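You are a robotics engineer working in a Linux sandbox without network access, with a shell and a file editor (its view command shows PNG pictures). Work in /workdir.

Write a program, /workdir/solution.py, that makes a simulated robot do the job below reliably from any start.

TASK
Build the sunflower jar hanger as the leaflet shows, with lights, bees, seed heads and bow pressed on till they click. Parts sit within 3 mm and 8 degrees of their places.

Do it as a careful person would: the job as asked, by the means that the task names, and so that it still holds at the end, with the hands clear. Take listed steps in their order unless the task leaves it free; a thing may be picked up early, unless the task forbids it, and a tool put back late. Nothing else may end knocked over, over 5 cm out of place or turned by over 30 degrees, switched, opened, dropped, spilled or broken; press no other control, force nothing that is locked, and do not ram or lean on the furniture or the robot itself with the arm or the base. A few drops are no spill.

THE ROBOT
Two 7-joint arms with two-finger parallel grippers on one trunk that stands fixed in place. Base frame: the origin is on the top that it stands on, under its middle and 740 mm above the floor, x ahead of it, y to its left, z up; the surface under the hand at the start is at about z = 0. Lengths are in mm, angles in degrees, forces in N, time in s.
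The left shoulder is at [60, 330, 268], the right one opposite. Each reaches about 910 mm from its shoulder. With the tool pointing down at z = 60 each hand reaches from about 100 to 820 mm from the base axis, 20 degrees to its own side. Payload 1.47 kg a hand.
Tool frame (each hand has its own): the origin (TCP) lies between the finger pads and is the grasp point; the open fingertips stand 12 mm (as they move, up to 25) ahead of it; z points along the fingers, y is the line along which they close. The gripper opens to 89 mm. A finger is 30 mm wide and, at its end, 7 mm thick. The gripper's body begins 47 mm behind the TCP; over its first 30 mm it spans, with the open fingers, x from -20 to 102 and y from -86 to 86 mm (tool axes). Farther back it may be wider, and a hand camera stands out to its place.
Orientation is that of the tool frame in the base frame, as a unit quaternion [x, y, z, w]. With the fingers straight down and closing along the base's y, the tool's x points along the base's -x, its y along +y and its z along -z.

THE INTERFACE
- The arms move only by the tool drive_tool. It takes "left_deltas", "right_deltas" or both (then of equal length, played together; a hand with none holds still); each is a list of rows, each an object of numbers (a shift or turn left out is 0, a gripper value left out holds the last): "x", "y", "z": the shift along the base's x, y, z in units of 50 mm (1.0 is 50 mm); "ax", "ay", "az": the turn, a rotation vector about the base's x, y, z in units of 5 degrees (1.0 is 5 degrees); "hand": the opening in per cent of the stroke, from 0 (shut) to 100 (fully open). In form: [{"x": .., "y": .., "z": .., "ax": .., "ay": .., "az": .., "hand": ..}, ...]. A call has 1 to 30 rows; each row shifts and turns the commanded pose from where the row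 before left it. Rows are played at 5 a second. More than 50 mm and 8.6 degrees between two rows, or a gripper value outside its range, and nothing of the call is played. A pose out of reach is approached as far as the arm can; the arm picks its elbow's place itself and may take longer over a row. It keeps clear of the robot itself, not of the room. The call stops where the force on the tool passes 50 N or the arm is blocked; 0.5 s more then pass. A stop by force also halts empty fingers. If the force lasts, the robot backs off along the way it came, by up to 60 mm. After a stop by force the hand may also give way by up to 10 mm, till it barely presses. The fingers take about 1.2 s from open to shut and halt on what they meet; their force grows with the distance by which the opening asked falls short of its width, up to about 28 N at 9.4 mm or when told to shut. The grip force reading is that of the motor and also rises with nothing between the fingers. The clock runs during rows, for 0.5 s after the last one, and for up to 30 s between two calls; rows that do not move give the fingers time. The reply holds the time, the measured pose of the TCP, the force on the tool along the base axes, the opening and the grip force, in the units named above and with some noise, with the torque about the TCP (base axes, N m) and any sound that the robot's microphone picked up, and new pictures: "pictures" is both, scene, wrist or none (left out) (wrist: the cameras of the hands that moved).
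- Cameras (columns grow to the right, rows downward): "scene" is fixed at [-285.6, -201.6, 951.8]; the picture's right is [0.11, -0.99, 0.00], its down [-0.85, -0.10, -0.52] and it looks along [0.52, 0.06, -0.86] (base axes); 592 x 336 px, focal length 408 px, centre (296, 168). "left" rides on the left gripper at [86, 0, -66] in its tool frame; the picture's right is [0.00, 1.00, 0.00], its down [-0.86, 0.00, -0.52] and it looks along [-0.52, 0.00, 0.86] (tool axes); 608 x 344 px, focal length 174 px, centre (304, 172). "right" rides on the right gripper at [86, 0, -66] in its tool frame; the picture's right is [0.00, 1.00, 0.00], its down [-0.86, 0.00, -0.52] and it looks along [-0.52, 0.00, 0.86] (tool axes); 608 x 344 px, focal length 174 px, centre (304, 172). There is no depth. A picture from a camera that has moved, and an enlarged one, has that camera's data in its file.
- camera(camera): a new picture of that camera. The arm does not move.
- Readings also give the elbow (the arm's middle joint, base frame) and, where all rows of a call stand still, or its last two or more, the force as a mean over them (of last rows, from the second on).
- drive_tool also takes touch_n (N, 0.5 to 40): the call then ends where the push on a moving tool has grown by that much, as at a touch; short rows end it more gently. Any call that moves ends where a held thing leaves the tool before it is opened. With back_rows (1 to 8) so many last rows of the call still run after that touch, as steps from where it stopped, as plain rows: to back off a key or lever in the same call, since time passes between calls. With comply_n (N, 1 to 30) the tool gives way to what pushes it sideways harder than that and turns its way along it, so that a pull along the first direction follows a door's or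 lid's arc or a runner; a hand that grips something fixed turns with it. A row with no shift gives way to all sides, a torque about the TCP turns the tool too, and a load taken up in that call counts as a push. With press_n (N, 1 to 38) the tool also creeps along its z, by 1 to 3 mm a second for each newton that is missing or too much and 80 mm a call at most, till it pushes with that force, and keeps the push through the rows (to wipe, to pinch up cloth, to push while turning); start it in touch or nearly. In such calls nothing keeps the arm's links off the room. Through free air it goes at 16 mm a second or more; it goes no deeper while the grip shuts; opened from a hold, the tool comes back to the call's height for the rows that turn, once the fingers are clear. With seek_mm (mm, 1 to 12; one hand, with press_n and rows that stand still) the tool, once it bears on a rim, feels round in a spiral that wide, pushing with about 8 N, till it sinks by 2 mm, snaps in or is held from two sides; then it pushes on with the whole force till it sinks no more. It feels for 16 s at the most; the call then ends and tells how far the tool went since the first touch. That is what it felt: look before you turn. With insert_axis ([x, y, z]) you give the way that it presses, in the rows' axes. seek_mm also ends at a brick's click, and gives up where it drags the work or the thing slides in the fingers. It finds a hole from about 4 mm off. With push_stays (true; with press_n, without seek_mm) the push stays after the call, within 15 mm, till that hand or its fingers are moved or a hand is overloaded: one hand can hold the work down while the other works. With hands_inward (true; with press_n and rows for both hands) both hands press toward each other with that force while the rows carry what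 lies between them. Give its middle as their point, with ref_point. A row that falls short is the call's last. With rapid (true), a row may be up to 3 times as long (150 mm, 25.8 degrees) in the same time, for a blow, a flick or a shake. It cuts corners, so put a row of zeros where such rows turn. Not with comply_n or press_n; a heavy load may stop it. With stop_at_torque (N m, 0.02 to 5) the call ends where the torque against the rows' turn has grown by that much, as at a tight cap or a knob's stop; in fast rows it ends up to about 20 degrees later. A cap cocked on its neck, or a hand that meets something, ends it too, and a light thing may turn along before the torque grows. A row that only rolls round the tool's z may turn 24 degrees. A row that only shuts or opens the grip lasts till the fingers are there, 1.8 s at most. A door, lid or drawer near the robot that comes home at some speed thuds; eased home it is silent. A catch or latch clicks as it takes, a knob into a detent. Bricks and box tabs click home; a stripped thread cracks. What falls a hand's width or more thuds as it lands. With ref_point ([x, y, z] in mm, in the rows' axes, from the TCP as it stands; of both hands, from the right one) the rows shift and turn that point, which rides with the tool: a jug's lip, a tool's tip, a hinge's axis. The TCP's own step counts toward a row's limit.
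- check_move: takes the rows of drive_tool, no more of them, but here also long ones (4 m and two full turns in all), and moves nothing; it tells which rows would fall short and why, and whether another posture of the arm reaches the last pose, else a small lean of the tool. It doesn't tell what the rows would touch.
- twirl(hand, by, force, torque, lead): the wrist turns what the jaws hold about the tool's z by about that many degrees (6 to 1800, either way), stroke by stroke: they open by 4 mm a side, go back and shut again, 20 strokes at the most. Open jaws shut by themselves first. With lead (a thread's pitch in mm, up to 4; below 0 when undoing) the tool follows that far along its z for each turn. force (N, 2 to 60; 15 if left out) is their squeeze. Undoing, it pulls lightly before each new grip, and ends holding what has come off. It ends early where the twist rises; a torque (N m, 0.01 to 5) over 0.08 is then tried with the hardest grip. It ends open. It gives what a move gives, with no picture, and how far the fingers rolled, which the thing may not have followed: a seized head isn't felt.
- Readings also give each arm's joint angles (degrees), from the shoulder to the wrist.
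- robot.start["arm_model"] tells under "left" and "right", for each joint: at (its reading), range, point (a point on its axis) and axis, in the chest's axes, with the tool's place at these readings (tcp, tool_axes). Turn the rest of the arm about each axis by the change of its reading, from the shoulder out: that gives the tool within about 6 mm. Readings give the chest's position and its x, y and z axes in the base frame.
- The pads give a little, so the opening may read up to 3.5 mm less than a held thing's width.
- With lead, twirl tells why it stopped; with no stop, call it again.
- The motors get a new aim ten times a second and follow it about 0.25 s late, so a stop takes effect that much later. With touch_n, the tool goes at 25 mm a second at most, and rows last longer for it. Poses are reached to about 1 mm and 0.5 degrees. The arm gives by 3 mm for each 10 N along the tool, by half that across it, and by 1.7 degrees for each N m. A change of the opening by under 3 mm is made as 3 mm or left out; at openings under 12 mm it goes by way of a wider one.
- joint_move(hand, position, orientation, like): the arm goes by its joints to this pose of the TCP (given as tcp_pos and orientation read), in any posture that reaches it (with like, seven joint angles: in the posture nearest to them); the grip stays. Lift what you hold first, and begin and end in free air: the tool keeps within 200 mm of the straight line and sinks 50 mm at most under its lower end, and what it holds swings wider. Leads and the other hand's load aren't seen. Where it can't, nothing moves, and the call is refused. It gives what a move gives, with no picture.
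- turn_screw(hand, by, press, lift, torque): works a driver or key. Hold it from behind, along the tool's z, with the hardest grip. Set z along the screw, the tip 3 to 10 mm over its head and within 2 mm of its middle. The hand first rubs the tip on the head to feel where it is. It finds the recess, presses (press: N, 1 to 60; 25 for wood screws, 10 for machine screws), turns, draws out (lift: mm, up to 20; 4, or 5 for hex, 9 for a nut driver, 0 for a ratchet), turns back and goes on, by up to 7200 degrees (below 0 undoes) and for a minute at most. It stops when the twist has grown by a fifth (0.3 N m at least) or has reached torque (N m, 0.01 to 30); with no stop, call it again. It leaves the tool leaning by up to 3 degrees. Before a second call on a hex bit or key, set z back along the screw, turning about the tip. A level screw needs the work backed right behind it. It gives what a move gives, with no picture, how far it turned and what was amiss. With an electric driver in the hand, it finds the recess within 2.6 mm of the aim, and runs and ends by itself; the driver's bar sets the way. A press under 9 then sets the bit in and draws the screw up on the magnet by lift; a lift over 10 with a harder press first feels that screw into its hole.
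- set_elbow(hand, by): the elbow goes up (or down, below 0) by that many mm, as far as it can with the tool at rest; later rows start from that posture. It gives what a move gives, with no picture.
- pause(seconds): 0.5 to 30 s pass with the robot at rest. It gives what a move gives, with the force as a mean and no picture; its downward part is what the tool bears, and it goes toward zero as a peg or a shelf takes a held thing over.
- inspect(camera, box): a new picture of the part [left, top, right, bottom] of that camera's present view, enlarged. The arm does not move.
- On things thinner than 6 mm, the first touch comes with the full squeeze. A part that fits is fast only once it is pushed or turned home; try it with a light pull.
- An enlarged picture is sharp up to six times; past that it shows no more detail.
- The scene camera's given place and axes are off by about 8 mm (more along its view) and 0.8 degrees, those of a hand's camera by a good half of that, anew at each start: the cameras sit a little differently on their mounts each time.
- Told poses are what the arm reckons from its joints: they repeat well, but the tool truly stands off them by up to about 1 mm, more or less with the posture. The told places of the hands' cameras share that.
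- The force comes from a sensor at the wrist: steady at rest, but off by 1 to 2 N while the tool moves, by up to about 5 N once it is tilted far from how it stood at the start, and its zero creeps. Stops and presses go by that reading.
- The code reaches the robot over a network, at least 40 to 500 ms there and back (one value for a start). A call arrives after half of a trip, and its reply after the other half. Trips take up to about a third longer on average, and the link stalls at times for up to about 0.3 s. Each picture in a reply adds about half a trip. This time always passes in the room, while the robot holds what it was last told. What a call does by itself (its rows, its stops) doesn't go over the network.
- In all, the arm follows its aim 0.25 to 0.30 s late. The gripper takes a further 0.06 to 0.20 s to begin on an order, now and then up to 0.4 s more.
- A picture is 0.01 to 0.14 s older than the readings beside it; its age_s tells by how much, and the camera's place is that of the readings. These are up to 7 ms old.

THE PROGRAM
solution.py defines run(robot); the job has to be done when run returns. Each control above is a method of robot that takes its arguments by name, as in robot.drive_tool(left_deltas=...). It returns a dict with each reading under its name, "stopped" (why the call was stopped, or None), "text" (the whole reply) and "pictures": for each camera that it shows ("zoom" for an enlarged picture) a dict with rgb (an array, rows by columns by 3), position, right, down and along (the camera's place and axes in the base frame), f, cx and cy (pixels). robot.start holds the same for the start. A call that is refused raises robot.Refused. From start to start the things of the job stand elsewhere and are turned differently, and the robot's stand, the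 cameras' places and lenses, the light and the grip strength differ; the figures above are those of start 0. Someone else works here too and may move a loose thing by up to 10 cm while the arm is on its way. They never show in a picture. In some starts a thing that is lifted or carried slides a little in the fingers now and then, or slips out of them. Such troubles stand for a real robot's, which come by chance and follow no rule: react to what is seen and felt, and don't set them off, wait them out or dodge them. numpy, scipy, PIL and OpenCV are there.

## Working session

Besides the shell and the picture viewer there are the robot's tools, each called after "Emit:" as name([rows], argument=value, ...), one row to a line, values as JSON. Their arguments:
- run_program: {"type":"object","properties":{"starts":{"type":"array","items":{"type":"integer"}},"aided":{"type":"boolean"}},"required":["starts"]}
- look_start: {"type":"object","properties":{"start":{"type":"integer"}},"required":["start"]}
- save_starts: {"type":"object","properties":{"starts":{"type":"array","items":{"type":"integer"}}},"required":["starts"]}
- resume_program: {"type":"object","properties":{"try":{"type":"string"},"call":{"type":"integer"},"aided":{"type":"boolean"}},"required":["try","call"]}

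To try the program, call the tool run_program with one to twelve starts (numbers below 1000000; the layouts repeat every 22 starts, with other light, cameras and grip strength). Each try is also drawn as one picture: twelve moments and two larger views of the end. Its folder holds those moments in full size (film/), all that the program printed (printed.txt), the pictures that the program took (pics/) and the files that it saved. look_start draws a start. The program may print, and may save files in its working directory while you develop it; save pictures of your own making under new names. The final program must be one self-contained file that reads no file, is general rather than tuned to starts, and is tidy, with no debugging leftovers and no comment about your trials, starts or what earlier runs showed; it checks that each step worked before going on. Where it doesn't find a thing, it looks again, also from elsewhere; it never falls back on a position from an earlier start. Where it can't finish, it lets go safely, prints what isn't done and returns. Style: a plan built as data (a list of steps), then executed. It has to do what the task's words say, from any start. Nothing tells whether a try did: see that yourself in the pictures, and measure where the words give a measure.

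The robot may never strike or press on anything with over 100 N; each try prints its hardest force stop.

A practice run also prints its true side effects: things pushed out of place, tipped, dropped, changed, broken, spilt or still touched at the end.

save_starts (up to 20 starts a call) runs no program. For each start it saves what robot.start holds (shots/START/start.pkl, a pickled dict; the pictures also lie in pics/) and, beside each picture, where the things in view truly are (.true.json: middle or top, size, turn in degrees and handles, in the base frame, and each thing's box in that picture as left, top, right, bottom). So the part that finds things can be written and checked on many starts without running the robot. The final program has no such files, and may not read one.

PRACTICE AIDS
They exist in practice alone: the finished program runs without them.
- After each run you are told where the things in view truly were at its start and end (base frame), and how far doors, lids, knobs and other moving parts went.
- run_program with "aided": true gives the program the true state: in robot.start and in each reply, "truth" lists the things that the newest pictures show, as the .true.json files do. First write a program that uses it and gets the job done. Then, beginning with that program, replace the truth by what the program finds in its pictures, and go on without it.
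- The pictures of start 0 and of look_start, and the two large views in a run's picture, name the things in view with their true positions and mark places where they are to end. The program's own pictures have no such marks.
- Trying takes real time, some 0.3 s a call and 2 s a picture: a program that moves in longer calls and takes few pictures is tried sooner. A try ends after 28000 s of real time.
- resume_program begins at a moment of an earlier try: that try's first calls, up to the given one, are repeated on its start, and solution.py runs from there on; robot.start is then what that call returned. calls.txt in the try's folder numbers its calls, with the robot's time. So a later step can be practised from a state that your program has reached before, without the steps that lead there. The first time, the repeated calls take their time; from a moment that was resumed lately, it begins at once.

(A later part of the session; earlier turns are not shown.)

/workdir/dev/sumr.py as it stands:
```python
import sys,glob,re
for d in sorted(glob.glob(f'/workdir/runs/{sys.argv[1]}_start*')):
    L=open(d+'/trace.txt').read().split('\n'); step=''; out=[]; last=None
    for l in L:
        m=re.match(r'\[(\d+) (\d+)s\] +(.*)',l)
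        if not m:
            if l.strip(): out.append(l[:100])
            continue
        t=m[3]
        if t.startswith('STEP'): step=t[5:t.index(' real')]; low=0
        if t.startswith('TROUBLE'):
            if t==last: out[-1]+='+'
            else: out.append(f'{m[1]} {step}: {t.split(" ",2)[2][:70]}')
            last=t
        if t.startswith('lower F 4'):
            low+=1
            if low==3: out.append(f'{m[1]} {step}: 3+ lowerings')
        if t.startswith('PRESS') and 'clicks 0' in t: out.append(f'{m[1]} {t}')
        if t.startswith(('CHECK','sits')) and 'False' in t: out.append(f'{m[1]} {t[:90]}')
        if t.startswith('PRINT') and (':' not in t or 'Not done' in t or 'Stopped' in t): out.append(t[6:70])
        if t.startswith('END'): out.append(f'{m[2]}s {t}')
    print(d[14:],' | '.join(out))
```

Emit:
run_program(starts=[0,1,2,3,4,6,7,10,11,12,18,20], aided=true)

```text
start 0: the program ran to its end; ended at 1033 s after 843 calls; force stops 0; side effects: none; picture: runs/026_start0/film.png
truly, at the start (base frame, mm): jar shaped board middle [281.0, -212.0, 27.0], turned -131.0 degrees; wooden leaf middle [533.0, -471.0, 5.0], turned -169.0 degrees; wooden leaf middle [519.0, -592.0, 5.0], turned 46.0 degrees; wooden leaf middle [729.0, -403.0, 5.0], turned 49.0 degrees; large orange petal ring middle [420.0, -420.0, 6.0], turned 91.0 degrees; large yellow petal ring middle [837.0, -364.0, 6.0], turned 106.0 degrees; small orange petal ring middle [762.0, -477.0, 6.0], turned -149.0 degrees; small yellow petal ring middle [510.0, -254.0, 6.0], turned -154.0 degrees; raffia band middle [252.0, -22.0, 6.0], turned -49.0 degrees; welcome plate middle [86.0, -62.0, 5.0], turned -7.0 degrees; peg light middle [137.0, -111.0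, 6.0], turned 123.0 degrees; peg light middle [32.0, 195.0, 6.0], turned 167.0 degrees; peg light middle [367.0, 41.0, 6.0], turned 39.0 degrees; peg light middle [445.0, -48.0, 6.0], turned 132.0 degrees; resin bee middle [255.0, 130.0, 7.0], turned -83.0 degrees; resin bee middle [365.0, 185.0, 7.0], turned 146.0 degrees
truly, at the end (base frame, mm): jar shaped board middle [281.0, -212.0, 27.0], turned -131.0 degrees; wooden leaf middle [278.0, -312.0, 17.0], turned -112.0 degrees; wooden leaf middle [209.0, -206.0, 17.0], turned -116.0 degrees; wooden leaf middle [210.0, -326.0, 17.0], turned -69.0 degrees; large orange petal ring middle [420.0, -420.0, 6.0], turned 91.0 degrees; large yellow petal ring middle [837.0, -364.0, 6.0], turned 106.0 degrees; small orange petal ring middle [762.0, -477.0, 6.0], turned -149.0 degrees; small yellow petal ring middle [510.0, -254.0, 6.0], turned -154.0 degrees; raffia band middle [367.0, -114.0, 18.0], turned -131.0 degrees; welcome plate middle [290.0, -123.0, 17.0], turned -41.0 degrees; peg light middle [137.0, -111.0, 6.0], turned 123.0 degrees; peg light middle [32.0, 195.0, 6.0], turned 167.0 degrees; peg light middle [367.0, 41.0, 6.0], turned 39.0 degrees; peg light middle [445.0, -48.0, 6.0], turned 132.0 degrees; resin bee middle [332.0, -175.0, 20.0], turned 49.0 degrees; resin bee middle [260.0, -176.0, 20.0], turned 48.0 degrees
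Not done: bee 3, light 1, light 2, light 3, light 4, light 5

start 1: the program ran to its end; ended at 1759 s after 1243 calls; force stops 0; side effects: none; picture: runs/026_start1/film.png
truly, at the start (base frame, mm): jar shaped board middle [287.0, -195.0, 27.0], turned -94.0 degrees; wooden leaf middle [579.0, -492.0, 5.0], turned 87.0 degrees; wooden leaf middle [360.0, -567.0, 5.0], turned 175.0 degrees; wooden leaf middle [607.0, -681.0, 5.0], turned -30.0 degrees; large orange petal ring middle [190.0, -546.0, 6.0], turned -101.0 degrees; large yellow petal ring middle [470.0, -547.0, 6.0], turned -93.0 degrees; small orange petal ring middle [327.0, -694.0, 6.0], turned 91.0 degrees; small yellow petal ring middle [679.0, -507.0, 6.0], turned 163.0 degrees; raffia band middle [266.0, 64.0, 6.0], turned -93.0 degrees; welcome plate middle [457.0, 156.0, 5.0], turned -179.0 degrees; peg light middle [453.0, 276.0, 6.0], turned 34.0 degrees; peg light middle [209.0, 100.0, 6.0], turned 100.0 degrees; peg light middle [524.0, 230.0, 6.0], turned 59.0 degrees; peg light middle [573.0, 127.0, 6.0], turned 148.0 degrees; peg light middle [317.0, 209.0, 6.0], turned 116.0 degrees; resin bee middle [578.0, 215.0, 7.0], turned -160.0 degrees
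truly, at the end (base frame, mm): jar shaped board middle [288.0, -195.0, 27.0], turned -94.0 degrees; wooden leaf middle [347.0, -277.0, 17.0], turned 106.0 degrees; wooden leaf middle [301.0, -330.0, 17.0], turned -31.0 degrees; wooden leaf middle [227.0, -234.0, 17.0], turned 101.0 degrees; large orange petal ring middle [190.0, -546.0, 6.0], turned -101.0 degrees; large yellow petal ring middle [470.0, -547.0, 6.0], turned -93.0 degrees; small orange petal ring middle [327.0, -694.0, 6.0], turned 91.0 degrees; small yellow petal ring middle [679.0, -507.0, 6.0], turned 163.0 degrees; raffia band middle [296.0, -66.0, 18.0], turned -94.0 degrees; welcome plate middle [241.0, -119.0, 17.0], turned -4.0 degrees; peg light middle [358.0, -345.0, 21.0], turned 42.0 degrees; peg light middle [514.0, 160.0, 6.0], turned 4.0 degrees; peg light middle [203.0, -175.0, 21.0], turned -47.0 degrees; peg light middle [376.0, -246.0, 21.0], turned 45.0 degrees; resin bee middle [306.0, -136.0, 20.0], turned 86.0 degrees; resin bee middle [249.0, -180.0, 20.0], turned 86.0 degrees
Not done: light 5, large orange ring, small orange ring, lar

start 2: the program ran to its end; ended at 1691 s after 1418 calls; force stops 0; side effects: none; picture: runs/026_start2/film.png
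truly, at the start (base frame, mm): jar shaped board middle [339.0, -184.0, 27.0], turned -90.0 degrees; wooden leaf middle [355.0, -460.0, 5.0], turned 11.0 degrees; wooden leaf middle [157.0, -212.0, 5.0], turned 59.0 degrees; wooden leaf middle [311.0, -530.0, 5.0], turned -27.0 degrees; large orange petal ring middle [547.0, -711.0, 6.0], turned -100.0 degrees; large yellow petal ring middle [480.0, -472.0, 6.0], turned -69.0 degrees; small orange petal ring middle [397.0, -713.0, 6.0], turned -106.0 degrees; small yellow petal ring middle [584.0, -525.0, 6.0], turned -174.0 degrees; raffia band middle [380.0, 30.0, 6.0], turned -82.0 degrees; welcome plate middle [214.0, 142.0, 5.0], turned -14.0 degrees; peg light middle [232.0, 127.0, 15.0], turned -61.0 degrees; peg light middle [665.0, 105.0, 6.0], turned 22.0 degrees; peg light middle [522.0, 74.0, 6.0], turned -68.0 degrees; peg light middle [430.0, 361.0, 6.0], turned 170.0 degrees; peg light middle [491.0, -52.0, 6.0], turned 44.0 degrees; resin bee middle [541.0, 128.0, 7.0], turned 65.0 degrees
truly, at the end (base frame, mm): jar shaped board middle [340.0, -184.0, 27.0], turned -90.0 degrees; wooden leaf middle [405.0, -261.0, 17.0], turned 110.0 degrees; wooden leaf middle [283.0, -228.0, 17.0], turned -74.0 degrees; wooden leaf middle [364.0, -317.0, 17.0], turned -28.0 degrees; large orange petal ring middle [377.0, -195.0, 28.0], turned -64.0 degrees; large yellow petal ring middle [377.0, -195.0, 40.0], turned -25.0 degrees; small orange petal ring middle [309.0, -283.0, 28.0], turned -38.0 degrees; small yellow petal ring middle [309.0, -284.0, 40.0], turned -154.0 degrees; raffia band middle [339.0, -54.0, 18.0], turned -90.0 degrees; welcome plate middle [288.0, -112.0, 17.0], turned 1.0 degrees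; peg light middle [424.0, -137.0, 21.0], turned -149.0 degrees; peg light middle [421.0, -329.0, 21.0], turned 165.0 degrees; peg light middle [254.0, -170.0, 21.0], turned 46.0 degrees; peg light middle [431.0, -229.0, 21.0], turned -145.0 degrees; peg light middle [253.0, -266.0, 21.0], turned -43.0 degrees; resin bee middle [354.0, -123.0, 20.0], turned 91.0 degrees
Not done: bow

start 3: the program ran to its end; ended at 1431 s after 1143 calls; force stops 0; side effects: none; picture: runs/026_start3/film.png
truly, at the start (base frame, mm): jar shaped board middle [364.0, -181.0, 27.0], turned -45.0 degrees; wooden leaf middle [693.0, -409.0, 5.0], turned -96.0 degrees; wooden leaf middle [572.0, -181.0, 5.0], turned 157.0 degrees; wooden leaf middle [731.0, -509.0, 5.0], turned -155.0 degrees; large orange petal ring middle [525.0, -368.0, 6.0], turned -34.0 degrees; large yellow petal ring middle [782.0, -282.0, 6.0], turned -161.0 degrees; small orange petal ring middle [533.0, -560.0, 6.0], turned 41.0 degrees; small yellow petal ring middle [850.0, -440.0, 6.0], turned -124.0 degrees; raffia band middle [208.0, -25.0, 6.0], turned -47.0 degrees; welcome plate middle [103.0, -105.0, 5.0], turned 40.0 degrees; peg light middle [301.0, 158.0, 6.0], turned 45.0 degrees; peg light middle [124.0, 34.0, 6.0], turned -91.0 degrees; peg light middle [467.0, -32.0, 6.0], turned 53.0 degrees; peg light middle [417.0, 8.0, 6.0], turned -176.0 degrees; resin bee middle [41.0, 160.0, 7.0], turned -49.0 degrees; resin bee middle [175.0, -342.0, 7.0], turned 42.0 degrees
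truly, at the end (base frame, mm): jar shaped board middle [364.0, -181.0, 27.0], turned -44.0 degrees; wooden leaf middle [475.0, -259.0, 17.0], turned 18.0 degrees; wooden leaf middle [465.0, -189.0, 17.0], turned 156.0 degrees; wooden leaf middle [355.0, -253.0, 17.0], turned 151.0 degrees; large orange petal ring middle [397.0, -163.0, 28.0], turned 8.0 degrees; large yellow petal ring middle [397.0, -163.0, 40.0], turned -108.0 degrees; small orange petal ring middle [413.0, -273.0, 28.0], turned 84.0 degrees; small yellow petal ring middle [413.0, -273.0, 40.0], turned 123.0 degrees; raffia band middle [271.0, -91.0, 18.0], turned -44.0 degrees; welcome plate middle [276.0, -168.0, 17.0], turned 46.0 degrees; peg light middle [460.0, -147.0, 21.0], turned 152.0 degrees; peg light middle [294.0, -232.0, 21.0], turned -28.0 degrees; peg light middle [524.0, -225.0, 21.0], turned 151.0 degrees; peg light middle [361.0, -301.0, 21.0], turned 0.0 degrees; peg light middle [389.0, -88.0, 21.0], turned 1.0 degrees; resin bee middle [330.0, -129.0, 20.0], turned 136.0 degrees

start 4: the program ran to its end; ended at 1642 s after 1082 calls; force stops 0; side effects: none; picture: runs/026_start4/film.png
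truly, at the start (base frame, mm): jar shaped board middle [377.0, -175.0, 27.0], turned -45.0 degrees; wooden leaf middle [616.0, -260.0, 5.0], turned 86.0 degrees; wooden leaf middle [583.0, -530.0, 5.0], turned 62.0 degrees; wooden leaf middle [361.0, -401.0, 5.0], turned 152.0 degrees; large orange petal ring middle [433.0, -528.0, 6.0], turned 65.0 degrees; large yellow petal ring middle [834.0, -352.0, 6.0], turned -130.0 degrees; small orange petal ring middle [664.0, -439.0, 6.0], turned 43.0 degrees; small yellow petal ring middle [683.0, -326.0, 6.0], turned 130.0 degrees; raffia band middle [217.0, -305.0, 6.0], turned -115.0 degrees; welcome plate middle [-74.0, 101.0, 5.0], turned -55.0 degrees; peg light middle [353.0, 34.0, 6.0], turned -19.0 degrees; peg light middle [292.0, 151.0, 6.0], turned -157.0 degrees; peg light middle [43.0, 78.0, 6.0], turned -161.0 degrees; peg light middle [310.0, 73.0, 6.0], turned 127.0 degrees; peg light middle [425.0, -11.0, 6.0], turned 40.0 degrees; resin bee middle [273.0, 25.0, 7.0], turned -77.0 degrees
truly, at the end (base frame, mm): jar shaped board middle [378.0, -176.0, 27.0], turned -45.0 degrees; wooden leaf middle [368.0, -247.0, 17.0], turned 150.0 degrees; wooden leaf middle [488.0, -254.0, 17.0], turned -163.0 degrees; large yellow petal ring middle [834.0, -352.0, 6.0], turned -130.0 degrees; small orange petal ring middle [664.0, -439.0, 6.0], turned 43.0 degrees; small yellow petal ring middle [683.0, -326.0, 6.0], turned 130.0 degrees; raffia band middle [285.0, -84.0, 18.0], turned -45.0 degrees; welcome plate middle [289.0, -162.0, 17.0], turned 45.0 degrees; peg light middle [353.0, 34.0, 6.0], turned -19.0 degrees; peg light middle [404.0, -83.0, 21.0], turned -30.0 degrees; peg light middle [43.0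, 78.0, 6.0], turned -161.0 degrees; peg light middle [286.0, 151.0, 6.0], turned 64.0 degrees; peg light middle [474.0, -143.0, 21.0], turned -28.0 degrees; resin bee middle [345.0, -123.0, 20.0], turned 135.0 degrees; resin bee middle [426.0, -331.0, 20.0], turned 135.0 degrees; resin bee middle [341.0, -195.0, 20.0], turned 135.0 degrees
Not done: light 3, light 4, light 5, large orange ring, smal

start 6: the program ran to its end; ended at 1473 s after 1218 calls; force stops 0; side effects: none; picture: runs/026_start6/film.png
truly, at the start (base frame, mm): jar shaped board middle [361.0, -200.0, 27.0], turned -91.0 degrees; wooden leaf middle [200.0, -271.0, 5.0], turned 79.0 degrees; wooden leaf middle [386.0, -447.0, 5.0], turned -72.0 degrees; large orange petal ring middle [294.0, -537.0, 6.0], turned -92.0 degrees; large yellow petal ring middle [410.0, -559.0, 6.0], turned -117.0 degrees; small orange petal ring middle [309.0, -677.0, 6.0], turned -16.0 degrees; small yellow petal ring middle [549.0, -496.0, 6.0], turned -87.0 degrees; raffia band middle [325.0, 13.0, 6.0], turned -92.0 degrees; welcome plate middle [556.0, 77.0, 5.0], turned -101.0 degrees; peg light middle [557.0, 84.0, 15.0], turned 45.0 degrees; peg light middle [433.0, 19.0, 6.0], turned 133.0 degrees; peg light middle [506.0, 91.0, 6.0], turned 117.0 degrees; peg light middle [451.0, 236.0, 6.0], turned 74.0 degrees; resin bee middle [478.0, 30.0, 7.0], turned -96.0 degrees; resin bee middle [647.0, 146.0, 7.0], turned 95.0 degrees; resin bee middle [456.0, 281.0, 7.0], turned 66.0 degrees
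truly, at the end (base frame, mm): jar shaped board middle [362.0, -200.0, 27.0], turned -91.0 degrees; wooden leaf middle [382.0, -334.0, 17.0], turned 151.0 degrees; wooden leaf middle [304.0, -243.0, 17.0], turned -76.0 degrees; wooden leaf middle [425.0, -278.0, 17.0], turned -71.0 degrees; large orange petal ring middle [398.0, -211.0, 28.0], turned -65.0 degrees; large yellow petal ring middle [398.0, -212.0, 40.0], turned -78.0 degrees; small orange petal ring middle [329.0, -299.0, 28.0], turned 38.0 degrees; small yellow petal ring middle [329.0, -299.0, 40.0], turned -52.0 degrees; raffia band middle [364.0, -70.0, 18.0], turned -91.0 degrees; welcome plate middle [311.0, -127.0, 17.0], turned -1.0 degrees; peg light middle [276.0, -184.0, 21.0], turned -49.0 degrees; peg light middle [440.0, -346.0, 21.0], turned 14.0 degrees; peg light middle [273.0, -280.0, 21.0], turned 162.0 degrees; peg light middle [452.0, -246.0, 21.0], turned 165.0 degrees; resin bee middle [377.0, -139.0, 20.0], turned 90.0 degrees; resin bee middle [284.0, -342.0, 20.0], turned 90.0 degrees

start 7: the program ran to its end; ended at 219 s after 215 calls; force stops 0; side effects: none; picture: runs/026_start7/film.png
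truly, at the start (base frame, mm): jar shaped board middle [348.0, -193.0, 27.0], turned -90.0 degrees; wooden leaf middle [176.0, -316.0, 5.0], turned -76.0 degrees; wooden leaf middle [386.0, -551.0, 5.0], turned 100.0 degrees; wooden leaf middle [411.0, -424.0, 5.0], turned -92.0 degrees; large orange petal ring middle [290.0, -471.0, 6.0], turned 23.0 degrees; large yellow petal ring middle [591.0, -596.0, 6.0], turned 55.0 degrees; small orange petal ring middle [465.0, -516.0, 6.0], turned 174.0 degrees; small yellow petal ring middle [484.0, -421.0, 6.0], turned -86.0 degrees; raffia band middle [505.0, 77.0, 6.0], turned 92.0 degrees; welcome plate middle [512.0, 279.0, 5.0], turned -17.0 degrees; peg light middle [516.0, 278.0, 15.0], turned -108.0 degrees; peg light middle [451.0, 165.0, 6.0], turned 115.0 degrees; peg light middle [489.0, -42.0, 6.0], turned -42.0 degrees; peg light middle [107.0, 35.0, 6.0], turned 104.0 degrees; peg light middle [179.0, -14.0, 6.0], turned 46.0 degrees; resin bee middle [319.0, 292.0, 7.0], turned 121.0 degrees
truly, at the end (base frame, mm): jar shaped board middle [348.0, -193.0, 27.0], turned -90.0 degrees; wooden leaf middle [176.0, -316.0, 5.0], turned -76.0 degrees; wooden leaf middle [386.0, -551.0, 5.0], turned 100.0 degrees; wooden leaf middle [412.0, -271.0, 17.0], turned -70.0 degrees; large orange petal ring middle [290.0, -471.0, 6.0], turned 23.0 degrees; large yellow petal ring middle [591.0, -596.0, 6.0], turned 55.0 degrees; small orange petal ring middle [465.0, -516.0, 6.0], turned 174.0 degrees; small yellow petal ring middle [484.0, -421.0, 6.0], turned -86.0 degrees; raffia band middle [505.0, 77.0, 6.0], turned 92.0 degrees; welcome plate middle [512.0, 279.0, 5.0], turned -17.0 degrees; peg light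 middle [516.0, 278.0, 15.0], turned -108.0 degrees; peg light middle [451.0, 165.0, 6.0], turned 115.0 degrees; peg light middle [489.0, -42.0, 6.0], turned -42.0 degrees; peg light middle [107.0, 35.0, 6.0], turned 104.0 degrees; peg light middle [179.0, -14.0, 6.0], turned 46.0 degrees; resin bee middle [319.0, 292.0, 7.0], turned 121.0 degrees
Not done: leaf 2, leaf 3, welcome plate, raffia band, bee 1,

start 10: the program ran to its end; ended at 1745 s after 1535 calls; force stops 0; side effects: none; picture: runs/026_start10/film.png
truly, at the start (base frame, mm): jar shaped board middle [279.0, -208.0, 27.0], turned -95.0 degrees; wooden leaf middle [474.0, -338.0, 5.0], turned 71.0 degrees; wooden leaf middle [550.0, -650.0, 5.0], turned 123.0 degrees; wooden leaf middle [448.0, -175.0, 5.0], turned -57.0 degrees; large orange petal ring middle [176.0, -742.0, 6.0], turned 121.0 degrees; large yellow petal ring middle [424.0, -530.0, 6.0], turned 83.0 degrees; small orange petal ring middle [362.0, -628.0, 6.0], turned -89.0 degrees; small yellow petal ring middle [361.0, -761.0, 6.0], turned -174.0 degrees; raffia band middle [250.0, 38.0, 6.0], turned -72.0 degrees; welcome plate middle [493.0, 296.0, 5.0], turned -14.0 degrees; peg light middle [453.0, 315.0, 6.0], turned -176.0 degrees; peg light middle [450.0, 161.0, 6.0], turned 92.0 degrees; peg light middle [388.0, 325.0, 6.0], turned -150.0 degrees; peg light middle [200.0, 57.0, 6.0], turned 93.0 degrees; peg light middle [215.0, 292.0, 6.0], turned 41.0 degrees; resin bee middle [215.0, 174.0, 7.0], turned -87.0 degrees
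truly, at the end (base frame, mm): jar shaped board middle [279.0, -209.0, 27.0], turned -94.0 degrees; wooden leaf middle [337.0, -291.0, 17.0], turned 106.0 degrees; wooden leaf middle [219.0, -247.0, 17.0], turned 101.0 degrees; wooden leaf middle [290.0, -343.0, 17.0], turned -33.0 degrees; large orange petal ring middle [176.0, -742.0, 6.0], turned 121.0 degrees; large yellow petal ring middle [424.0, -530.0, 6.0], turned 83.0 degrees; small orange petal ring middle [362.0, -628.0, 6.0], turned -89.0 degrees; small yellow petal ring middle [361.0, -761.0, 6.0], turned -174.0 degrees; raffia band middle [289.0, -79.0, 18.0], turned -94.0 degrees; welcome plate middle [233.0, -132.0, 17.0], turned -5.0 degrees; peg light middle [200.0, 57.0, 6.0], turned 93.0 degrees; peg light middle [215.0, 292.0, 6.0], turned 41.0 degrees; resin bee middle [131.0, -28.0, 7.0], turned -29.0 degrees; red seed head middle [453.0, -615.0, 6.0], turned -64.0 degrees; brown seed head middle [243.0, -422.0, 6.0], turned -114.0 degrees; gingham bow middle [278.0, 225.0, 8.0], turned -94.0 degrees
Not done: bee 3, light 1, light 2, light 3, light 4, light 5

start 11: the program ran to its end; ended at 1446 s after 1149 calls; force stops 0; side effects: none; picture: runs/026_start11/film.png
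truly, at the start (base frame, mm): jar shaped board middle [285.0, -238.0, 27.0], turned -89.0 degrees; wooden leaf middle [233.0, -515.0, 5.0], turned 75.0 degrees; wooden leaf middle [298.0, -616.0, 5.0], turned -70.0 degrees; wooden leaf middle [440.0, -181.0, 5.0], turned -73.0 degrees; large yellow petal ring middle [147.0, -663.0, 6.0], turned -167.0 degrees; small orange petal ring middle [396.0, -624.0, 6.0], turned -104.0 degrees; small yellow petal ring middle [504.0, -603.0, 6.0], turned 45.0 degrees; raffia band middle [260.0, -26.0, 6.0], turned -96.0 degrees; welcome plate middle [223.0, 52.0, 5.0], turned -22.0 degrees; peg light middle [147.0, 241.0, 6.0], turned 109.0 degrees; peg light middle [386.0, 197.0, 6.0], turned -155.0 degrees; peg light middle [223.0, 248.0, 6.0], turned 64.0 degrees; peg light middle [502.0, 76.0, 6.0], turned 8.0 degrees; peg light middle [399.0, 133.0, 6.0], turned 177.0 degrees; resin bee middle [470.0, 228.0, 7.0], turned 48.0 degrees; resin bee middle [452.0, 140.0, 7.0], turned 126.0 degrees
truly, at the end (base frame, mm): jar shaped board middle [286.0, -239.0, 27.0], turned -89.0 degrees; wooden leaf middle [312.0, -372.0, 17.0], turned 153.0 degrees; wooden leaf middle [229.0, -284.0, 17.0], turned -73.0 degrees; wooden leaf middle [352.0, -315.0, 17.0], turned -69.0 degrees; large orange petal ring middle [322.0, -250.0, 28.0], turned 15.0 degrees; large yellow petal ring middle [323.0, -249.0, 40.0], turned -76.0 degrees; small orange petal ring middle [257.0, -339.0, 28.0], turned -12.0 degrees; small yellow petal ring middle [257.0, -339.0, 40.0], turned 53.0 degrees; raffia band middle [283.0, -110.0, 18.0], turned -88.0 degrees; welcome plate middle [232.0, -168.0, 17.0], turned 2.0 degrees; peg light middle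 [370.0, -382.0, 21.0], turned -133.0 degrees; peg light middle [378.0, -282.0, 21.0], turned -47.0 degrees; peg light middle [200.0, -323.0, 21.0], turned -13.0 degrees; peg light middle [369.0, -190.0, 21.0], turned -77.0 degrees; resin bee middle [298.0, -178.0, 20.0], turned 92.0 degrees; resin bee middle [246.0, -227.0, 20.0], turned 92.0 degrees

start 12: the program ran to its end; ended at 288 s after 248 calls; force stops 0; side effects: none; picture: runs/026_start12/film.png
truly, at the start (base frame, mm): jar shaped board middle [253.0, -134.0, 27.0], turned 179.0 degrees; wooden leaf middle [466.0, -345.0, 5.0], turned 83.0 degrees; wooden leaf middle [177.0, -367.0, 5.0], turned 53.0 degrees; wooden leaf middle [497.0, -731.0, 5.0], turned 6.0 degrees; large orange petal ring middle [391.0, -584.0, 6.0], turned -63.0 degrees; large yellow petal ring middle [552.0, -531.0, 6.0], turned -3.0 degrees; small orange petal ring middle [367.0, -374.0, 6.0], turned 17.0 degrees; small yellow petal ring middle [484.0, -433.0, 6.0], turned 85.0 degrees; raffia band middle [390.0, 10.0, 6.0], turned -88.0 degrees; welcome plate middle [568.0, 95.0, 5.0], turned 157.0 degrees; peg light middle [550.0, 299.0, 6.0], turned 35.0 degrees; peg light middle [253.0, 310.0, 6.0], turned 150.0 degrees; peg light middle [436.0, 232.0, 6.0], turned -177.0 degrees; peg light middle [223.0, 48.0, 6.0], turned 165.0 degrees; peg light middle [497.0, -116.0, 6.0], turned 132.0 degrees; resin bee middle [479.0, 207.0, 7.0], turned -161.0 degrees
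truly, at the end (base frame, mm): jar shaped board middle [253.0, -134.0, 27.0], turned 179.0 degrees; wooden leaf middle [175.0, -197.0, 17.0], turned -160.0 degrees; wooden leaf middle [177.0, -367.0, 5.0], turned 53.0 degrees; wooden leaf middle [497.0, -731.0, 5.0], turned 6.0 degrees; large orange petal ring middle [391.0, -584.0, 6.0], turned -63.0 degrees; large yellow petal ring middle [552.0, -531.0, 6.0], turned -3.0 degrees; small orange petal ring middle [367.0, -374.0, 6.0], turned 17.0 degrees; small yellow petal ring middle [484.0, -433.0, 6.0], turned 85.0 degrees; raffia band middle [390.0, 10.0, 6.0], turned -88.0 degrees; welcome plate middle [568.0, 95.0, 5.0], turned 157.0 degrees; peg light middle [223.0, 48.0, 6.0], turned 165.0 degrees; peg light middle [497.0, -116.0, 6.0], turned 132.0 degrees; resin bee middle [613.0, 237.0, 7.0], turned 126.0 degrees; resin bee middle [462.0, 98.0, 7.0], turned -89.0 degrees; red seed head middle [274.0, -425.0, 6.0], turned -179.0 degrees; brown seed head middle [144.0, -483.0, 6.0], turned 46.0 degrees
Not done: leaf 2, leaf 3, welcome plate, raffia band, bee 1,

start 18: the program ran to its end; ended at 817 s after 654 calls; force stops 0; side effects: none; picture: runs/026_start18/film.png
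truly, at the start (base frame, mm): jar shaped board middle [316.0, 270.0, 27.0], turned -174.0 degrees; wooden leaf middle [102.0, 30.0, 5.0], turned 110.0 degrees; wooden leaf middle [615.0, -112.0, 5.0], turned 127.0 degrees; wooden leaf middle [479.0, 38.0, 5.0], turned -113.0 degrees; large orange petal ring middle [378.0, 63.0, 6.0], turned 159.0 degrees; large yellow petal ring middle [427.0, -58.0, 6.0], turned -173.0 degrees; small orange petal ring middle [319.0, -255.0, 6.0], turned 144.0 degrees; small yellow petal ring middle [474.0, -163.0, 6.0], turned 72.0 degrees; raffia band middle [314.0, 430.0, 6.0], turned -86.0 degrees; welcome plate middle [211.0, 507.0, 5.0], turned -15.0 degrees; peg light middle [538.0, 464.0, 6.0], turned -12.0 degrees; peg light middle [541.0, 521.0, 6.0], turned -23.0 degrees; peg light middle [434.0, 481.0, 6.0], turned 154.0 degrees; peg light middle [249.0, 628.0, 6.0], turned -174.0 degrees; peg light middle [222.0, 519.0, 15.0], turned 46.0 degrees; resin bee middle [440.0, 669.0, 7.0], turned 127.0 degrees
truly, at the end (base frame, mm): jar shaped board middle [316.0, 270.0, 27.0], turned -174.0 degrees; wooden leaf middle [186.0, 234.0, 17.0], turned -112.0 degrees; wooden leaf middle [267.0, 323.0, 17.0], turned -159.0 degrees; wooden leaf middle [246.0, 198.0, 17.0], turned 26.0 degrees; large orange petal ring middle [378.0, 63.0, 6.0], turned 159.0 degrees; large yellow petal ring middle [427.0, -58.0, 6.0], turned -173.0 degrees; small orange petal ring middle [319.0, -255.0, 6.0], turned 144.0 degrees; small yellow petal ring middle [474.0, -163.0, 6.0], turned 72.0 degrees; raffia band middle [445.0, 284.0, 18.0], turned -174.0 degrees; welcome plate middle [383.0, 329.0, 17.0], turned -84.0 degrees; peg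 light middle [538.0, 464.0, 6.0], turned -12.0 degrees; peg light middle [541.0, 521.0, 6.0], turned -23.0 degrees; peg light middle [434.0, 481.0, 6.0], turned 154.0 degrees; peg light middle [249.0, 628.0, 6.0], turned -174.0 degrees; peg light middle [117.0, 612.0, 6.0], turned 77.0 degrees; resin bee middle [216.0, 57.0, 7.0], turned 29.0 degrees
Not done: bee 3, light 1, light 2, light 3, light 4, light 5

start 20: the program ran to its end; ended at 1566 s after 1415 calls; force stops 0; side effects: none; picture: runs/026_start20/film.png
truly, at the start (base frame, mm): jar shaped board middle [295.0, -167.0, 27.0], turned 174.0 degrees; wooden leaf middle [473.0, -484.0, 5.0], turned -149.0 degrees; wooden leaf middle [150.0, -478.0, 5.0], turned -169.0 degrees; wooden leaf middle [331.0, -376.0, 5.0], turned -128.0 degrees; large orange petal ring middle [311.0, -718.0, 6.0], turned 151.0 degrees; large yellow petal ring middle [209.0, -376.0, 6.0], turned -8.0 degrees; small orange petal ring middle [455.0, -709.0, 6.0], turned 70.0 degrees; small yellow petal ring middle [403.0, -592.0, 6.0], turned -37.0 degrees; raffia band middle [280.0, 20.0, 6.0], turned 98.0 degrees; welcome plate middle [523.0, 230.0, 5.0], turned -22.0 degrees; peg light middle [446.0, 300.0, 6.0], turned 24.0 degrees; peg light middle [474.0, 61.0, 6.0], turned 161.0 degrees; peg light middle [487.0, 4.0, 6.0], turned -9.0 degrees; peg light middle [587.0, 304.0, 6.0], turned 76.0 degrees; peg light middle [420.0, 4.0, 6.0], turned 139.0 degrees; resin bee middle [133.0, 74.0, 7.0], turned 54.0 degrees
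truly, at the end (base frame, mm): jar shaped board middle [296.0, -166.0, 27.0], turned 174.0 degrees; wooden leaf middle [259.0, -103.0, 17.0], turned 9.0 degrees; wooden leaf middle [161.0, -172.0, 17.0], turned -125.0 degrees; wooden leaf middle [212.0, -220.0, 17.0], turned -167.0 degrees; large orange petal ring middle [281.0, -200.0, 28.0], turned -135.0 degrees; large yellow petal ring middle [281.0, -200.0, 40.0], turned -19.0 degrees; small orange petal ring middle [200.0, -122.0, 28.0], turned 173.0 degrees; small yellow petal ring middle [200.0, -123.0, 40.0], turned 58.0 degrees; raffia band middle [425.0, -181.0, 18.0], turned 173.0 degrees; welcome plate middle [374.0, -122.0, 17.0], turned -96.0 degrees; peg light middle [142.0, -229.0, 21.0], turned -173.0 degrees; peg light middle [240.0, -251.0, 21.0], turned -140.0 degrees; peg light middle [225.0, -69.0, 21.0], turned 158.0 degrees; peg light middle [333.0, -254.0, 21.0], turned -81.0 degrees; resin bee middle [162.0, -74.0, 20.0], turned -7.0 degrees; resin bee middle [313.0, -127.0, 20.0], turned -7.0 degrees
```

```bash
cd /workdir; python3 dev/sumr.py 026 | sed 's/ the / /g' | cut -c1-1100
```

```text
026_start0 191 leaf 2: 3+ lowerings | 237 leaf 2: leaf won't go on | 443 bee 1: fingers didn't close on bee | 449 bee 1: bee isn't where it was | 627 bee 3: joint_move was refused: it found no way there; nothing moved++++++ | 714 bee 3: there is no free way for left arm | 738 bee 3: joint_move was refused: it found no way there; nothing moved+++ | Stopped: bee 3 can't be fitted. | Not done: bee 3, light 1, light 2, light 3, light 4, light 5, la | 1033s END real 917
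026_start1 Stopped: light 5 can't be fitted. | Not done: light 5, large orange ring, small orange ring, large y | 1758s END real 1561
026_start10 152 leaf 2: 3+ lowerings | 222 leaf 3: joint_move was refused: it found no way there; nothing moved | 322 bee 1: fingers didn't close on bee | 328 bee 1: bee isn't where it was+ | 530 bee 3: 3+ lowerings | 576 bee 3: bee won't go on++++ | 960 bee 3: bee is no longer in fingers | 1138 bee 3: bee won't go on++++ | Stopped: bee 3 can't be fitted. | Not done: bee 3, light 1, light 2, light 3, light 4, light 5, la | 1745s END real 1572
026_start11 190 leaf 3: joint_move was refused: it found no way there; nothing moved | 765 light 5: there is no free way for left arm | 855 small orange ring: 3+ lowerings | 945 small yellow ring: 3+ lowerings | 1004 red seed head: 3+ lowerings | 1069 brown seed head: 3+ lowerings | The jar hanger is built. | 1446s END real 1487
026_start12 116 leaf 2: joint_move was refused: it found no way there; nothing moved | 127 leaf 2: fingers can't get down beside leaf++++++++++ | Stopped: leaf 2 can't be fitted. | Not done: leaf 2, leaf 3, welcome plate, raffia band, bee 1, bee | 288s END real 243
026_start18 252 welcome plate: light can't be set down | 256 welcome plate: light is no longer in fingers | 462 bee 3: joint_move was refused: it found no way there; nothing moved+++ | 516 bee 3: there is no free way for right arm | 519 bee 3: joint_move was refused: it found no way there; nothing moved+++ | 574 bee 3: there is no free way for right arm | 597 bee 3: joint_move was refused: it found no way there; nothing moved+ | Stopped: bee 3 can't be fitted. | Not done: bee 3, light 1, light 2, light 3, light 4, light 5, la | 817s END real 766
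026_start2 571 light 3: 3+ lowerings | 592 sits light 3 False q0.43 rel [-0.9, 2.1, -1.3, -0.0, -0.3, -0.1] light@[421.2, -328.3, 20. | 598 light 3: light or board has shifted+ | 622 light 3: light isn't where it was | 1094 small yellow ring: 3+ lowerings | 1215 bow: bow is no longer in fingers | 1238 bow: bow isn't where it was+++ | 1336 bow: bow or board has shifted | 1364 bow: 3+ lowerings | 1410 bow: bow won't go on | 1411 bow: bow can't be brought to its place in this grip++++ | Stopped: bow can't be fitted. | Not done: bow | 1691s END real 1832
026_start20 127 sits leaf 2 False q0.42 rel [-0.3, -0.3, -0.2, -0.5, 0.5, -0.3] leaf@[159.6, -174.7, 16.2] | 139 sits leaf 2 False q0.40 rel [-0.1, 0.8, -0.1, 0.3, 0.4, -0.8] leaf@[158.8, -173.9, 16.4] y | 148 leaf 2: 3+ lowerings | 160 sits leaf 2 False q0.40 rel [-0.5, 0.4, -0.0, 1.1, -0.1, -0.3] leaf@[158.9, -173.7, 16.4]  | 199 sits leaf 2 False q0.47 rel [-0.9, 0.6, -0.1, 0.9, -0.2, 0.3] leaf@[158.5, -174.2, 16.3] y | 200 leaf 2: leaf won't go on | 374 raffia band: band isn't where it was | 706 sits light 3 False q0.00 rel [0.3, -0.2, 1.1, -0.0, -0.1, -0.0] light@[141.8, -231.9, 22.4 | 718 sits light 3 False q0.00 rel [0.0, -0.6, 1.0, -0.0, 0.0, -0.0] light@[141.4, -232.1, 22.3] | 727 light 3: 3+ lowerings | 748 sits light 3 False q0.00 rel [-0.5, 0.6, 1.4, -0.1, -0.1, 0.1] light@[141.1, -230.8, 22.6] | 760 sits light 3 False q0.00 rel [0.8, -1.0, 1.4, 0.0, -0.1, -0.2] light@[142.1, -232.0, 22.7] | 779 light 3: light won't go on | 812 sits light 3 False q0.00 rel [0.1, -0.3, 1.5, -0.0, -0.1, -0.1] light@[142.1, -232.1, 22.4 | 824 sits light 3 False q0.00 rel [-0.2, -0.1, 1.0, -0
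026_start3 593 light 3: part slipped out of fingers | 863 large orange ring: 3+ lowerings | 984 small yellow ring: 3+ lowerings | The jar hanger is built. | 1431s END real 1479
026_start4 216 welcome plate: there is no free way for right arm+ | 238 welcome plate: there is no free way for left arm | 345 bee 2: bee isn't where it was | Stopped: light 3 can't be fitted. | Not done: light 3, light 4, light 5, large orange ring, small or | 1642s END real 1495
026_start6 568 light 2: fingers didn't close on light | 574 light 2: light isn't where it was | 1041 small yellow ring: 3+ lowerings | 1140 brown seed head: 3+ lowerings | The jar hanger is built. | 1473s END real 1506
026_start7 113 leaf 2: joint_move was refused: it found no way there; nothing moved+++++++++++ | Stopped: leaf 2 can't be fitted. | Not done: leaf 2, leaf 3, welcome plate, raffia band, bee 1, bee | 219s END real 215
```

```bash
cd /workdir/runs; sed -n '/STEP leaf 2/,$p' 026_start7/trace.txt | cut -c1-170 | head -14; grep -n "REFUSED" 026_start7/log.txt | head -3 | cut -c1-260; awk 'NR>=100 && NR<=135' 026_start7/log.txt | sed -E "s/'//g; s/, /,/g" | cut -c1-200
```

```text
[107 118s] STEP leaf 2 real 155
[107 118s]  plan leaf 2 cpu0 leaf@[175.6, -315.5, 4.5] y103.6 l0.0 right c11.6 tilt42 open 38 
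[113 129s] PRINT leaf 2: joint_move was refused: it found no way there; nothing moved
[113 129s] TROUBLE Refusal joint_move was refused: it found no way there; nothing moved
[113 129s]  plan leaf 2 cpu0 leaf@[175.6, -315.5, 4.5] y103.6 l0.0 right c11.7 tilt42 open 38 
[115 132s] PRINT leaf 2: joint_move was refused: it found no way there; nothing moved
[115 132s] TROUBLE Refusal joint_move was refused: it found no way there; nothing moved
[115 132s]  plan leaf 2 cpu0 leaf@[175.6, -315.5, 4.5] y103.6 l0.0 right c13.0 tilt42 open 38 
[119 138s] PRINT leaf 2: joint_move was refused: it found no way there; nothing moved
[119 138s] TROUBLE Refusal joint_move was refused: it found no way there; nothing moved
[119 138s]  plan leaf 2 cpu0 leaf@[175.6, -315.5, 4.5] y103.6 l0.0 right c14.0 tilt42 open 38 
[126 152s] PRINT leaf 2: joint_move was refused: it found no way there; nothing moved
[126 152s] TROUBLE Refusal joint_move was refused: it found no way there; nothing moved
[127 153s]  plan leaf 2 cpu0 leaf@[175.6, -315.5, 4.5] y103.6 l0.0 right c14.6 tilt42 open 38 
111:REFUSED joint_move {'hand': 'right', 'position': [177.0, -321.5, 90.4], 'like': [-14.0, 16.3, -37.1, 154.8, -150.1, -57.2, -3.8]} it found no way there; nothing moved
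113:REFUSED joint_move {'hand': 'right', 'position': [177.0, -321.5, 90.4], 'like': [-14.0, 16.3, -37.1, 154.8, -150.1, -57.2, -3.8]} it found no way there; nothing moved
115:REFUSED joint_move {'hand': 'right', 'position': [177.0, -321.5, 90.4], 'like': [-14.0, 16.3, -37.1, 154.8, -150.1, -57.2, -3.8]} it found no way there; nothing moved
100 None inspect {camera: right,box: [209,155,409,268]}  
101 114.2 drive_tool {right_deltas: (1,{hand: 38.245})} [413.3,-272.2,38.6] q [30.7,2.2,-21.0,151.6,1.5,26.9,78.5] F [0.1,0.0,-0.1] w 34.5  
102 115.7 drive_tool {right_deltas: (4,{z: 0.3})} [413.3,-271.5,99.1] q [29.4,-8.8,-20.4,149.6,-5.0,39.3,83.4] F [0.1,0.1,0.2] w 34.5  
103 117.2 drive_tool {right_deltas: (1,{hand: 71.991})} [413.2,-272.7,99.1] q [29.4,-8.9,-20.5,149.6,-5.0,39.4,83.3] F [0.0,-0.1,-0.2] w 64.5  
104 118.3 pause {seconds: 0.5}  
105 None camera {camera: right}  
106 None inspect {camera: right,box: [176,98,436,245]}  
107 None inspect {camera: right,box: [232,126,381,211]}  
108 120.6 drive_tool {right_deltas: (1,{hand: 42.745})} [413.2,-272.7,99.0] q [29.4,-8.9,-20.5,149.6,-5.0,39.3,83.3] F [0.1,-0.1,-0.3] w 37.5  
109 122.9 joint_move {hand: right,position: [549.6,-196.4,164.4],like: [26.6,2.3,-23.9,141.1,-73.3,-9.7,53.9]} [550.2,-196.5,164.6] q [22.3,2.1,-19.2,141.5,-70.9,-9.1,51.7] F [-0.4,-0.1,0.0] w 37.5  
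110 125.1 joint_move {hand: right,position: [317.3,-200.7,127.5],like: [23.8,13.5,-27.2,132.6,-141.6,-58.6,24.5]} [316.9,-201.0,127.6] q [23.2,13.4,-26.5,132.6,-141.8,-58.5,24.7] F [0.4,0.3,-0.3] w 37
REFUSED joint_move {hand: right,position: [177.0,-321.5,90.4],like: [-14.0,16.3,-37.1,154.8,-150.1,-57.2,-3.8]} it found no way there; nothing moved
111 126.5 joint_move {hand: right,position: [256.6,-296.1,97.6],like: [4.6,14.9,-31.8,143.7,-146.0,-57.8,10.4]} [255.7,-296.2,97.2] q [3.5,15.0,-31.0,143.9,-145.9,-57.8,9.9] F [-0.2,0.1,-0.2] w 37.5  
REFUSED joint_move {hand: right,position: [177.0,-321.5,90.4],like: [-14.0,16.3,-37.1,154.8,-150.1,-57.2,-3.8]} it found no way there; nothing moved
112 127.8 joint_move {hand: right,position: [215.4,-317.2,91.0],like: [-5.3,15.7,-34.1,149.4,-148.0,-57.5,3.0]} [215.6,-317.3,91.1] q [-4.1,16.2,-35.4,149.3,-147.5,-57.8,2.3] F [0.3,0.4,-0.3] w 37.5  
REFUSED joint_move {hand: right,position: [177.0,-321.5,90.4],like: [-14.0,16.3,-37.1,154.8,-150.1,-57.2,-3.8]} it found no way there; nothing moved
113 128.8 joint_move {hand: right,position: [195.9,-321.4,89.9],like: [-9.1,16.3,-36.3,152.1,-148.8,-57.5,-0.8]} [195.9,-321.3,89.7] q [-7.8,16.5,-37.6,152.2,-148.4,-57.6,-1.0] F [0.3,0.1,-0.3] w 37.5
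REFUSED joint_move {hand: right,position: [177.0,-321.5,90.4],like: [-14.0,16.3,-37.1,154.8,-150.1,-57.2,-3.8]} it found no way there; nothing moved
114 130.5 joint_move {hand: right,position: [194.6,-358.2,193.2],like: [-5.3,-1.3,-51.3,147.4,-158.3,-74.3,23.4]} [194.2,-358.1,192.9] q [-10.3,-1.2,-46.5,147.6,-158.2,-74.2,22.9] F [0.1,0.3,-0.2] w 3
REFUSED joint_move {hand: right,position: [177.0,-321.5,90.4],like: [21.8,42.5,-77.1,159.2,-132.9,-74.4,-32.4]} it found no way there; nothing moved
115 132.0 joint_move {hand: right,position: [192.4,-319.8,145.2],like: [5.7,20.6,-61.8,153.4,-145.5,-74.3,-4.8]} [192.3,-319.6,145.4] q [4.2,19.9,-60.0,153.3,-145.9,-73.9,-3.8] F [0.2,0.2,-0.2] w 37.5
REFUSED joint_move {hand: right,position: [177.0,-321.5,90.4],like: [21.8,42.5,-77.1,159.2,-132.9,-74.4,-32.4]} it found no way there; nothing moved
REFUSED joint_move {hand: right,position: [185.8,-313.9,118.0],like: [13.0,31.2,-68.5,156.2,-139.4,-74.2,-18.1]} it found no way there; nothing moved
REFUSED joint_move {hand: right,position: [189.5,-315.1,131.9],like: [8.6,25.5,-64.3,154.8,-142.6,-74.0,-11.0]} it found no way there; nothing moved
116 134.4 joint_move {hand: right,position: [219.9,-519.1,105.5],like: [-8.7,11.3,-78.0,148.5,-133.1,-52.3,37.8]} [219.6,-519.5,105.8] q [-9.7,11.6,-77.2,148.4,-133.0,-52.6,37.6] F [-0.1,0.4,-0.3] w 3
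REFUSED joint_move {hand: right,position: [177.0,-321.5,90.4],like: [-36.1,13.9,-13.5,154.0,-154.9,-54.7,3.5]} it found no way there; nothing moved
117 136.1 joint_move {hand: right,position: [217.1,-405.7,85.6],like: [-22.9,12.7,-45.4,151.2,-144.0,-53.6,20.6]} [216.8,-405.3,85.8] q [-23.2,12.4,-45.0,151.3,-144.2,-53.4,20.8] F [-0.1,0.0,-0.2] w 3
REFUSED joint_move {hand: right,position: [177.0,-321.5,90.4],like: [-36.1,13.9,-13.5,154.0,-154.9,-54.7,3.5]} it found no way there; nothing moved
118 137.4 joint_move {hand: right,position: [200.2,-358.6,85.7],like: [-29.7,13.1,-29.3,152.6,-149.6,-54.0,12.2]} [200.1,-357.8,85.7] q [-29.0,13.0,-30.1,152.9,-149.3,-54.0,11.6] F [0.2,-0.1,0.0] w 37
REFUSED joint_move {hand: right,position: [177.0,-321.5,90.4],like: [-36.1,13.9,-13.5,154.0,-154.9,-54.7,3.5]} it found no way there; nothing moved
119 138.5 joint_move {hand: right,position: [189.2,-338.4,87.6],like: [-32.6,13.4,-21.8,153.4,-152.1,-54.3,7.6]} [189.4,-338.0,87.5] q [-31.7,13.3,-22.9,153.7,-151.7,-54.2,7.1] F [0.4,0.0,-0.5] w 37.5
REFUSED joint_move {hand: right,position: [177.0,-321.5,90.4],like: [-36.1,13.9,-13.5,154.0,-154.9,-54.7,3.5]} it found no way there; nothing moved
120 141.2 joint_move {hand: right,position: [442.0,-392.0,126.7],like: [-58.6,20.3,9.5,150.0,-91.5,-52.7,20.0]} [441.5,-391.8,126.4] q [-57.3,20.3,8.2,150.0,-91.4,-53.2,19.9] F [-0.2,0.9,-0.5] w 37.5 
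121 143.2 joint_move {hand: right,position: [530.8,-609.9,201.0],like: [-85.4,27.3,41.9,146.3,-31.2,-51.3,32.9]} [530.7,-610.3,201.0] q [-83.9,26.9,40.4,146.2,-31.2,-51.8,33.3] F [-0.5,0.3,-0.5] w 37.
122 146.4 joint_move {hand: right,position: [295.4,-732.9,201.5],like: [-139.1,41.2,106.6,139.0,89.3,-48.4,58.6]} [295.1,-732.9,201.7] q [-139.2,41.1,106.6,138.9,89.4,-48.2,58.4] F [-0.6,-0.4,-0.2] w 
123 147.9 joint_move {hand: right,position: [252.7,-531.9,73.1],like: [-128.1,50.0,97.2,146.7,120.6,-52.2,70.8]} [252.3,-531.0,72.7] q [-128.5,48.5,97.2,147.0,121.3,-51.0,70.3] F [-0.1,-0.5,0.0] w 37.
```

```bash
cd /workdir/runs; sed -n '/STEP leaf 2/,$p' 026_start12/trace.txt | cut -c1-170 | head -9; awk '$1>=116 && $1<=128' 026_start12/log.txt | grep -v "inspect\|camera\|pause" | sed -E "s/'//g; s/, /,/g; s/position.*like/like/" | cut -c1-200; ls 026_start12 | tr '\n' ' '; grep -n "^12[5-7]" 026_start12/calls.txt | cut -c1-400
```

```text
[105 110s] STEP leaf 2 real 123
[105 110s]  plan leaf 2 cpu0 leaf@[177.1, -365.3, 4.5] y52.7 l0.0 left c7.1 tilt14 open 38 
[116 128s] PRINT leaf 2: joint_move was refused: it found no way there; nothing moved
[116 128s] TROUBLE Refusal joint_move was refused: it found no way there; nothing moved
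[116 128s]  plan leaf 2 cpu0 leaf@[177.1, -365.3, 4.5] y52.7 l0.0 left c6.3 tilt27 open 38 
[123 136s]   stock [177.0, -365.0] 85.00000084451257 cpu1 found ['leaf@[176.7, -367.0, 4.5] y52.8 l0.0 T[177.0, -367.0, 5.0] y53.0 tilt0 z[0.0, 9.0]'] unk 0 known 9
[127 145s] PRINT leaf 2: the fingers can't get down beside the leaf
[127 145s] TROUBLE Trouble the fingers can't get down beside the leaf
[128 146s]  plan leaf 2 cpu0 leaf@[176.7, -367.0, 4.5] y52.8 l0.0 left c5.7 tilt27 open 38 
116 127.8 joint_move {hand: left,like: [43.6,59.3,50.7,69.4,-39.3,61.0,147.0]} [235.3,-345.4,98.2] q [43.3,59.9,51.6,68.9,-40.5,61.6,147.6] F [-0.4,0.5,0.1] w 38.1  
117 128.8 joint_move {hand: right,like: [-150.0,-5.0,0.0,75.0,0.0,110.0,150.0]} [-284.3,-529.3,507.0] q [-144.3,-5.2,-5.1,75.3,-0.6,109.9,150.3] F [0.3,0.4,0.4] w 63.6  
118 131.2 joint_move {hand: left,like: [35.2,40.3,17.5,84.1,-5.5,49.3,109.4]} [482.8,-181.3,107.4] q [35.1,40.4,17.8,83.9,-6.0,49.4,109.9] F [0.0,0.1,0.3] w 38.1  
119 133.4 joint_move {hand: left,like: [61.5,45.5,19.2,83.5,13.4,37.0,116.3]} [179.5,-363.8,91.2] q [61.9,45.4,18.5,83.4,14.2,37.3,115.8] F [0.0,-0.6,0.6] w 38.1  
120 134.8 drive_tool {left_deltas: (1,{hand: 71.991})} [180.6,-363.7,91.3] q [61.8,45.5,18.4,83.3,14.2,37.3,115.7] F [2.6,-0.8,0.3] w 63.6  
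124 139.2 drive_tool {left_deltas: (1,{hand: 42.745})} [177.7,-364.1,90.8] q [62.1,45.4,18.4,83.4,14.2,37.2,116.0] F [0.0,-0.4,0.6] w 37.5  
125 140.2 drive_tool {left_deltas: (4,{x: -0.002,y: -0.018,z: -0.379,ax: 0.002,ay: 0.002,az: 0.0})} [177.6,-365.5,57.5] q [62.4,49.0,18.4,83.1,14.3,34.1,114.6] F [-0.2,-0.4,0.4] w 37.5  
126 141.1 drive_tool {left_deltas: (5,{x: -0.001,y: -0.003,z: -0.144,ax: 0.002,ay: 0.002,az: 0.0}),touch_n: 4} [177.5,-365.4,57.6] q [62.4,49.0,18.3,83.1,14.3,34.1,114.6] F [-0.2,-0.4,0.5] w 37.5  
127 144.7 drive_tool {left_deltas: (15,{x: 0.0,y: -0.001,z: -0.038,ax: 0.0,ay: 0.0,az: 0.0}),touch_n: 4} [177.5,-365.4,57.6] q [62.4,49.0,18.3,83.1,14.3,34.1,114.6] F [-0.2,-0.4,0.5] w 37.5  
128 145.9 drive_tool {left_deltas: (3,{z: 0.231})} [177.7,-365.2,92.0] q [62.4,45.4,18.1,83.1,14.4,37.4,116.0] F [0.1,-0.9,0.2] w 37.5  
calls.txt film film.png log.txt ov pics printed.txt solution.py st trace.txt 125:125 140.2 s drive_tool
126:126 141.1 s drive_tool
127:127 144.7 s drive_tool
```

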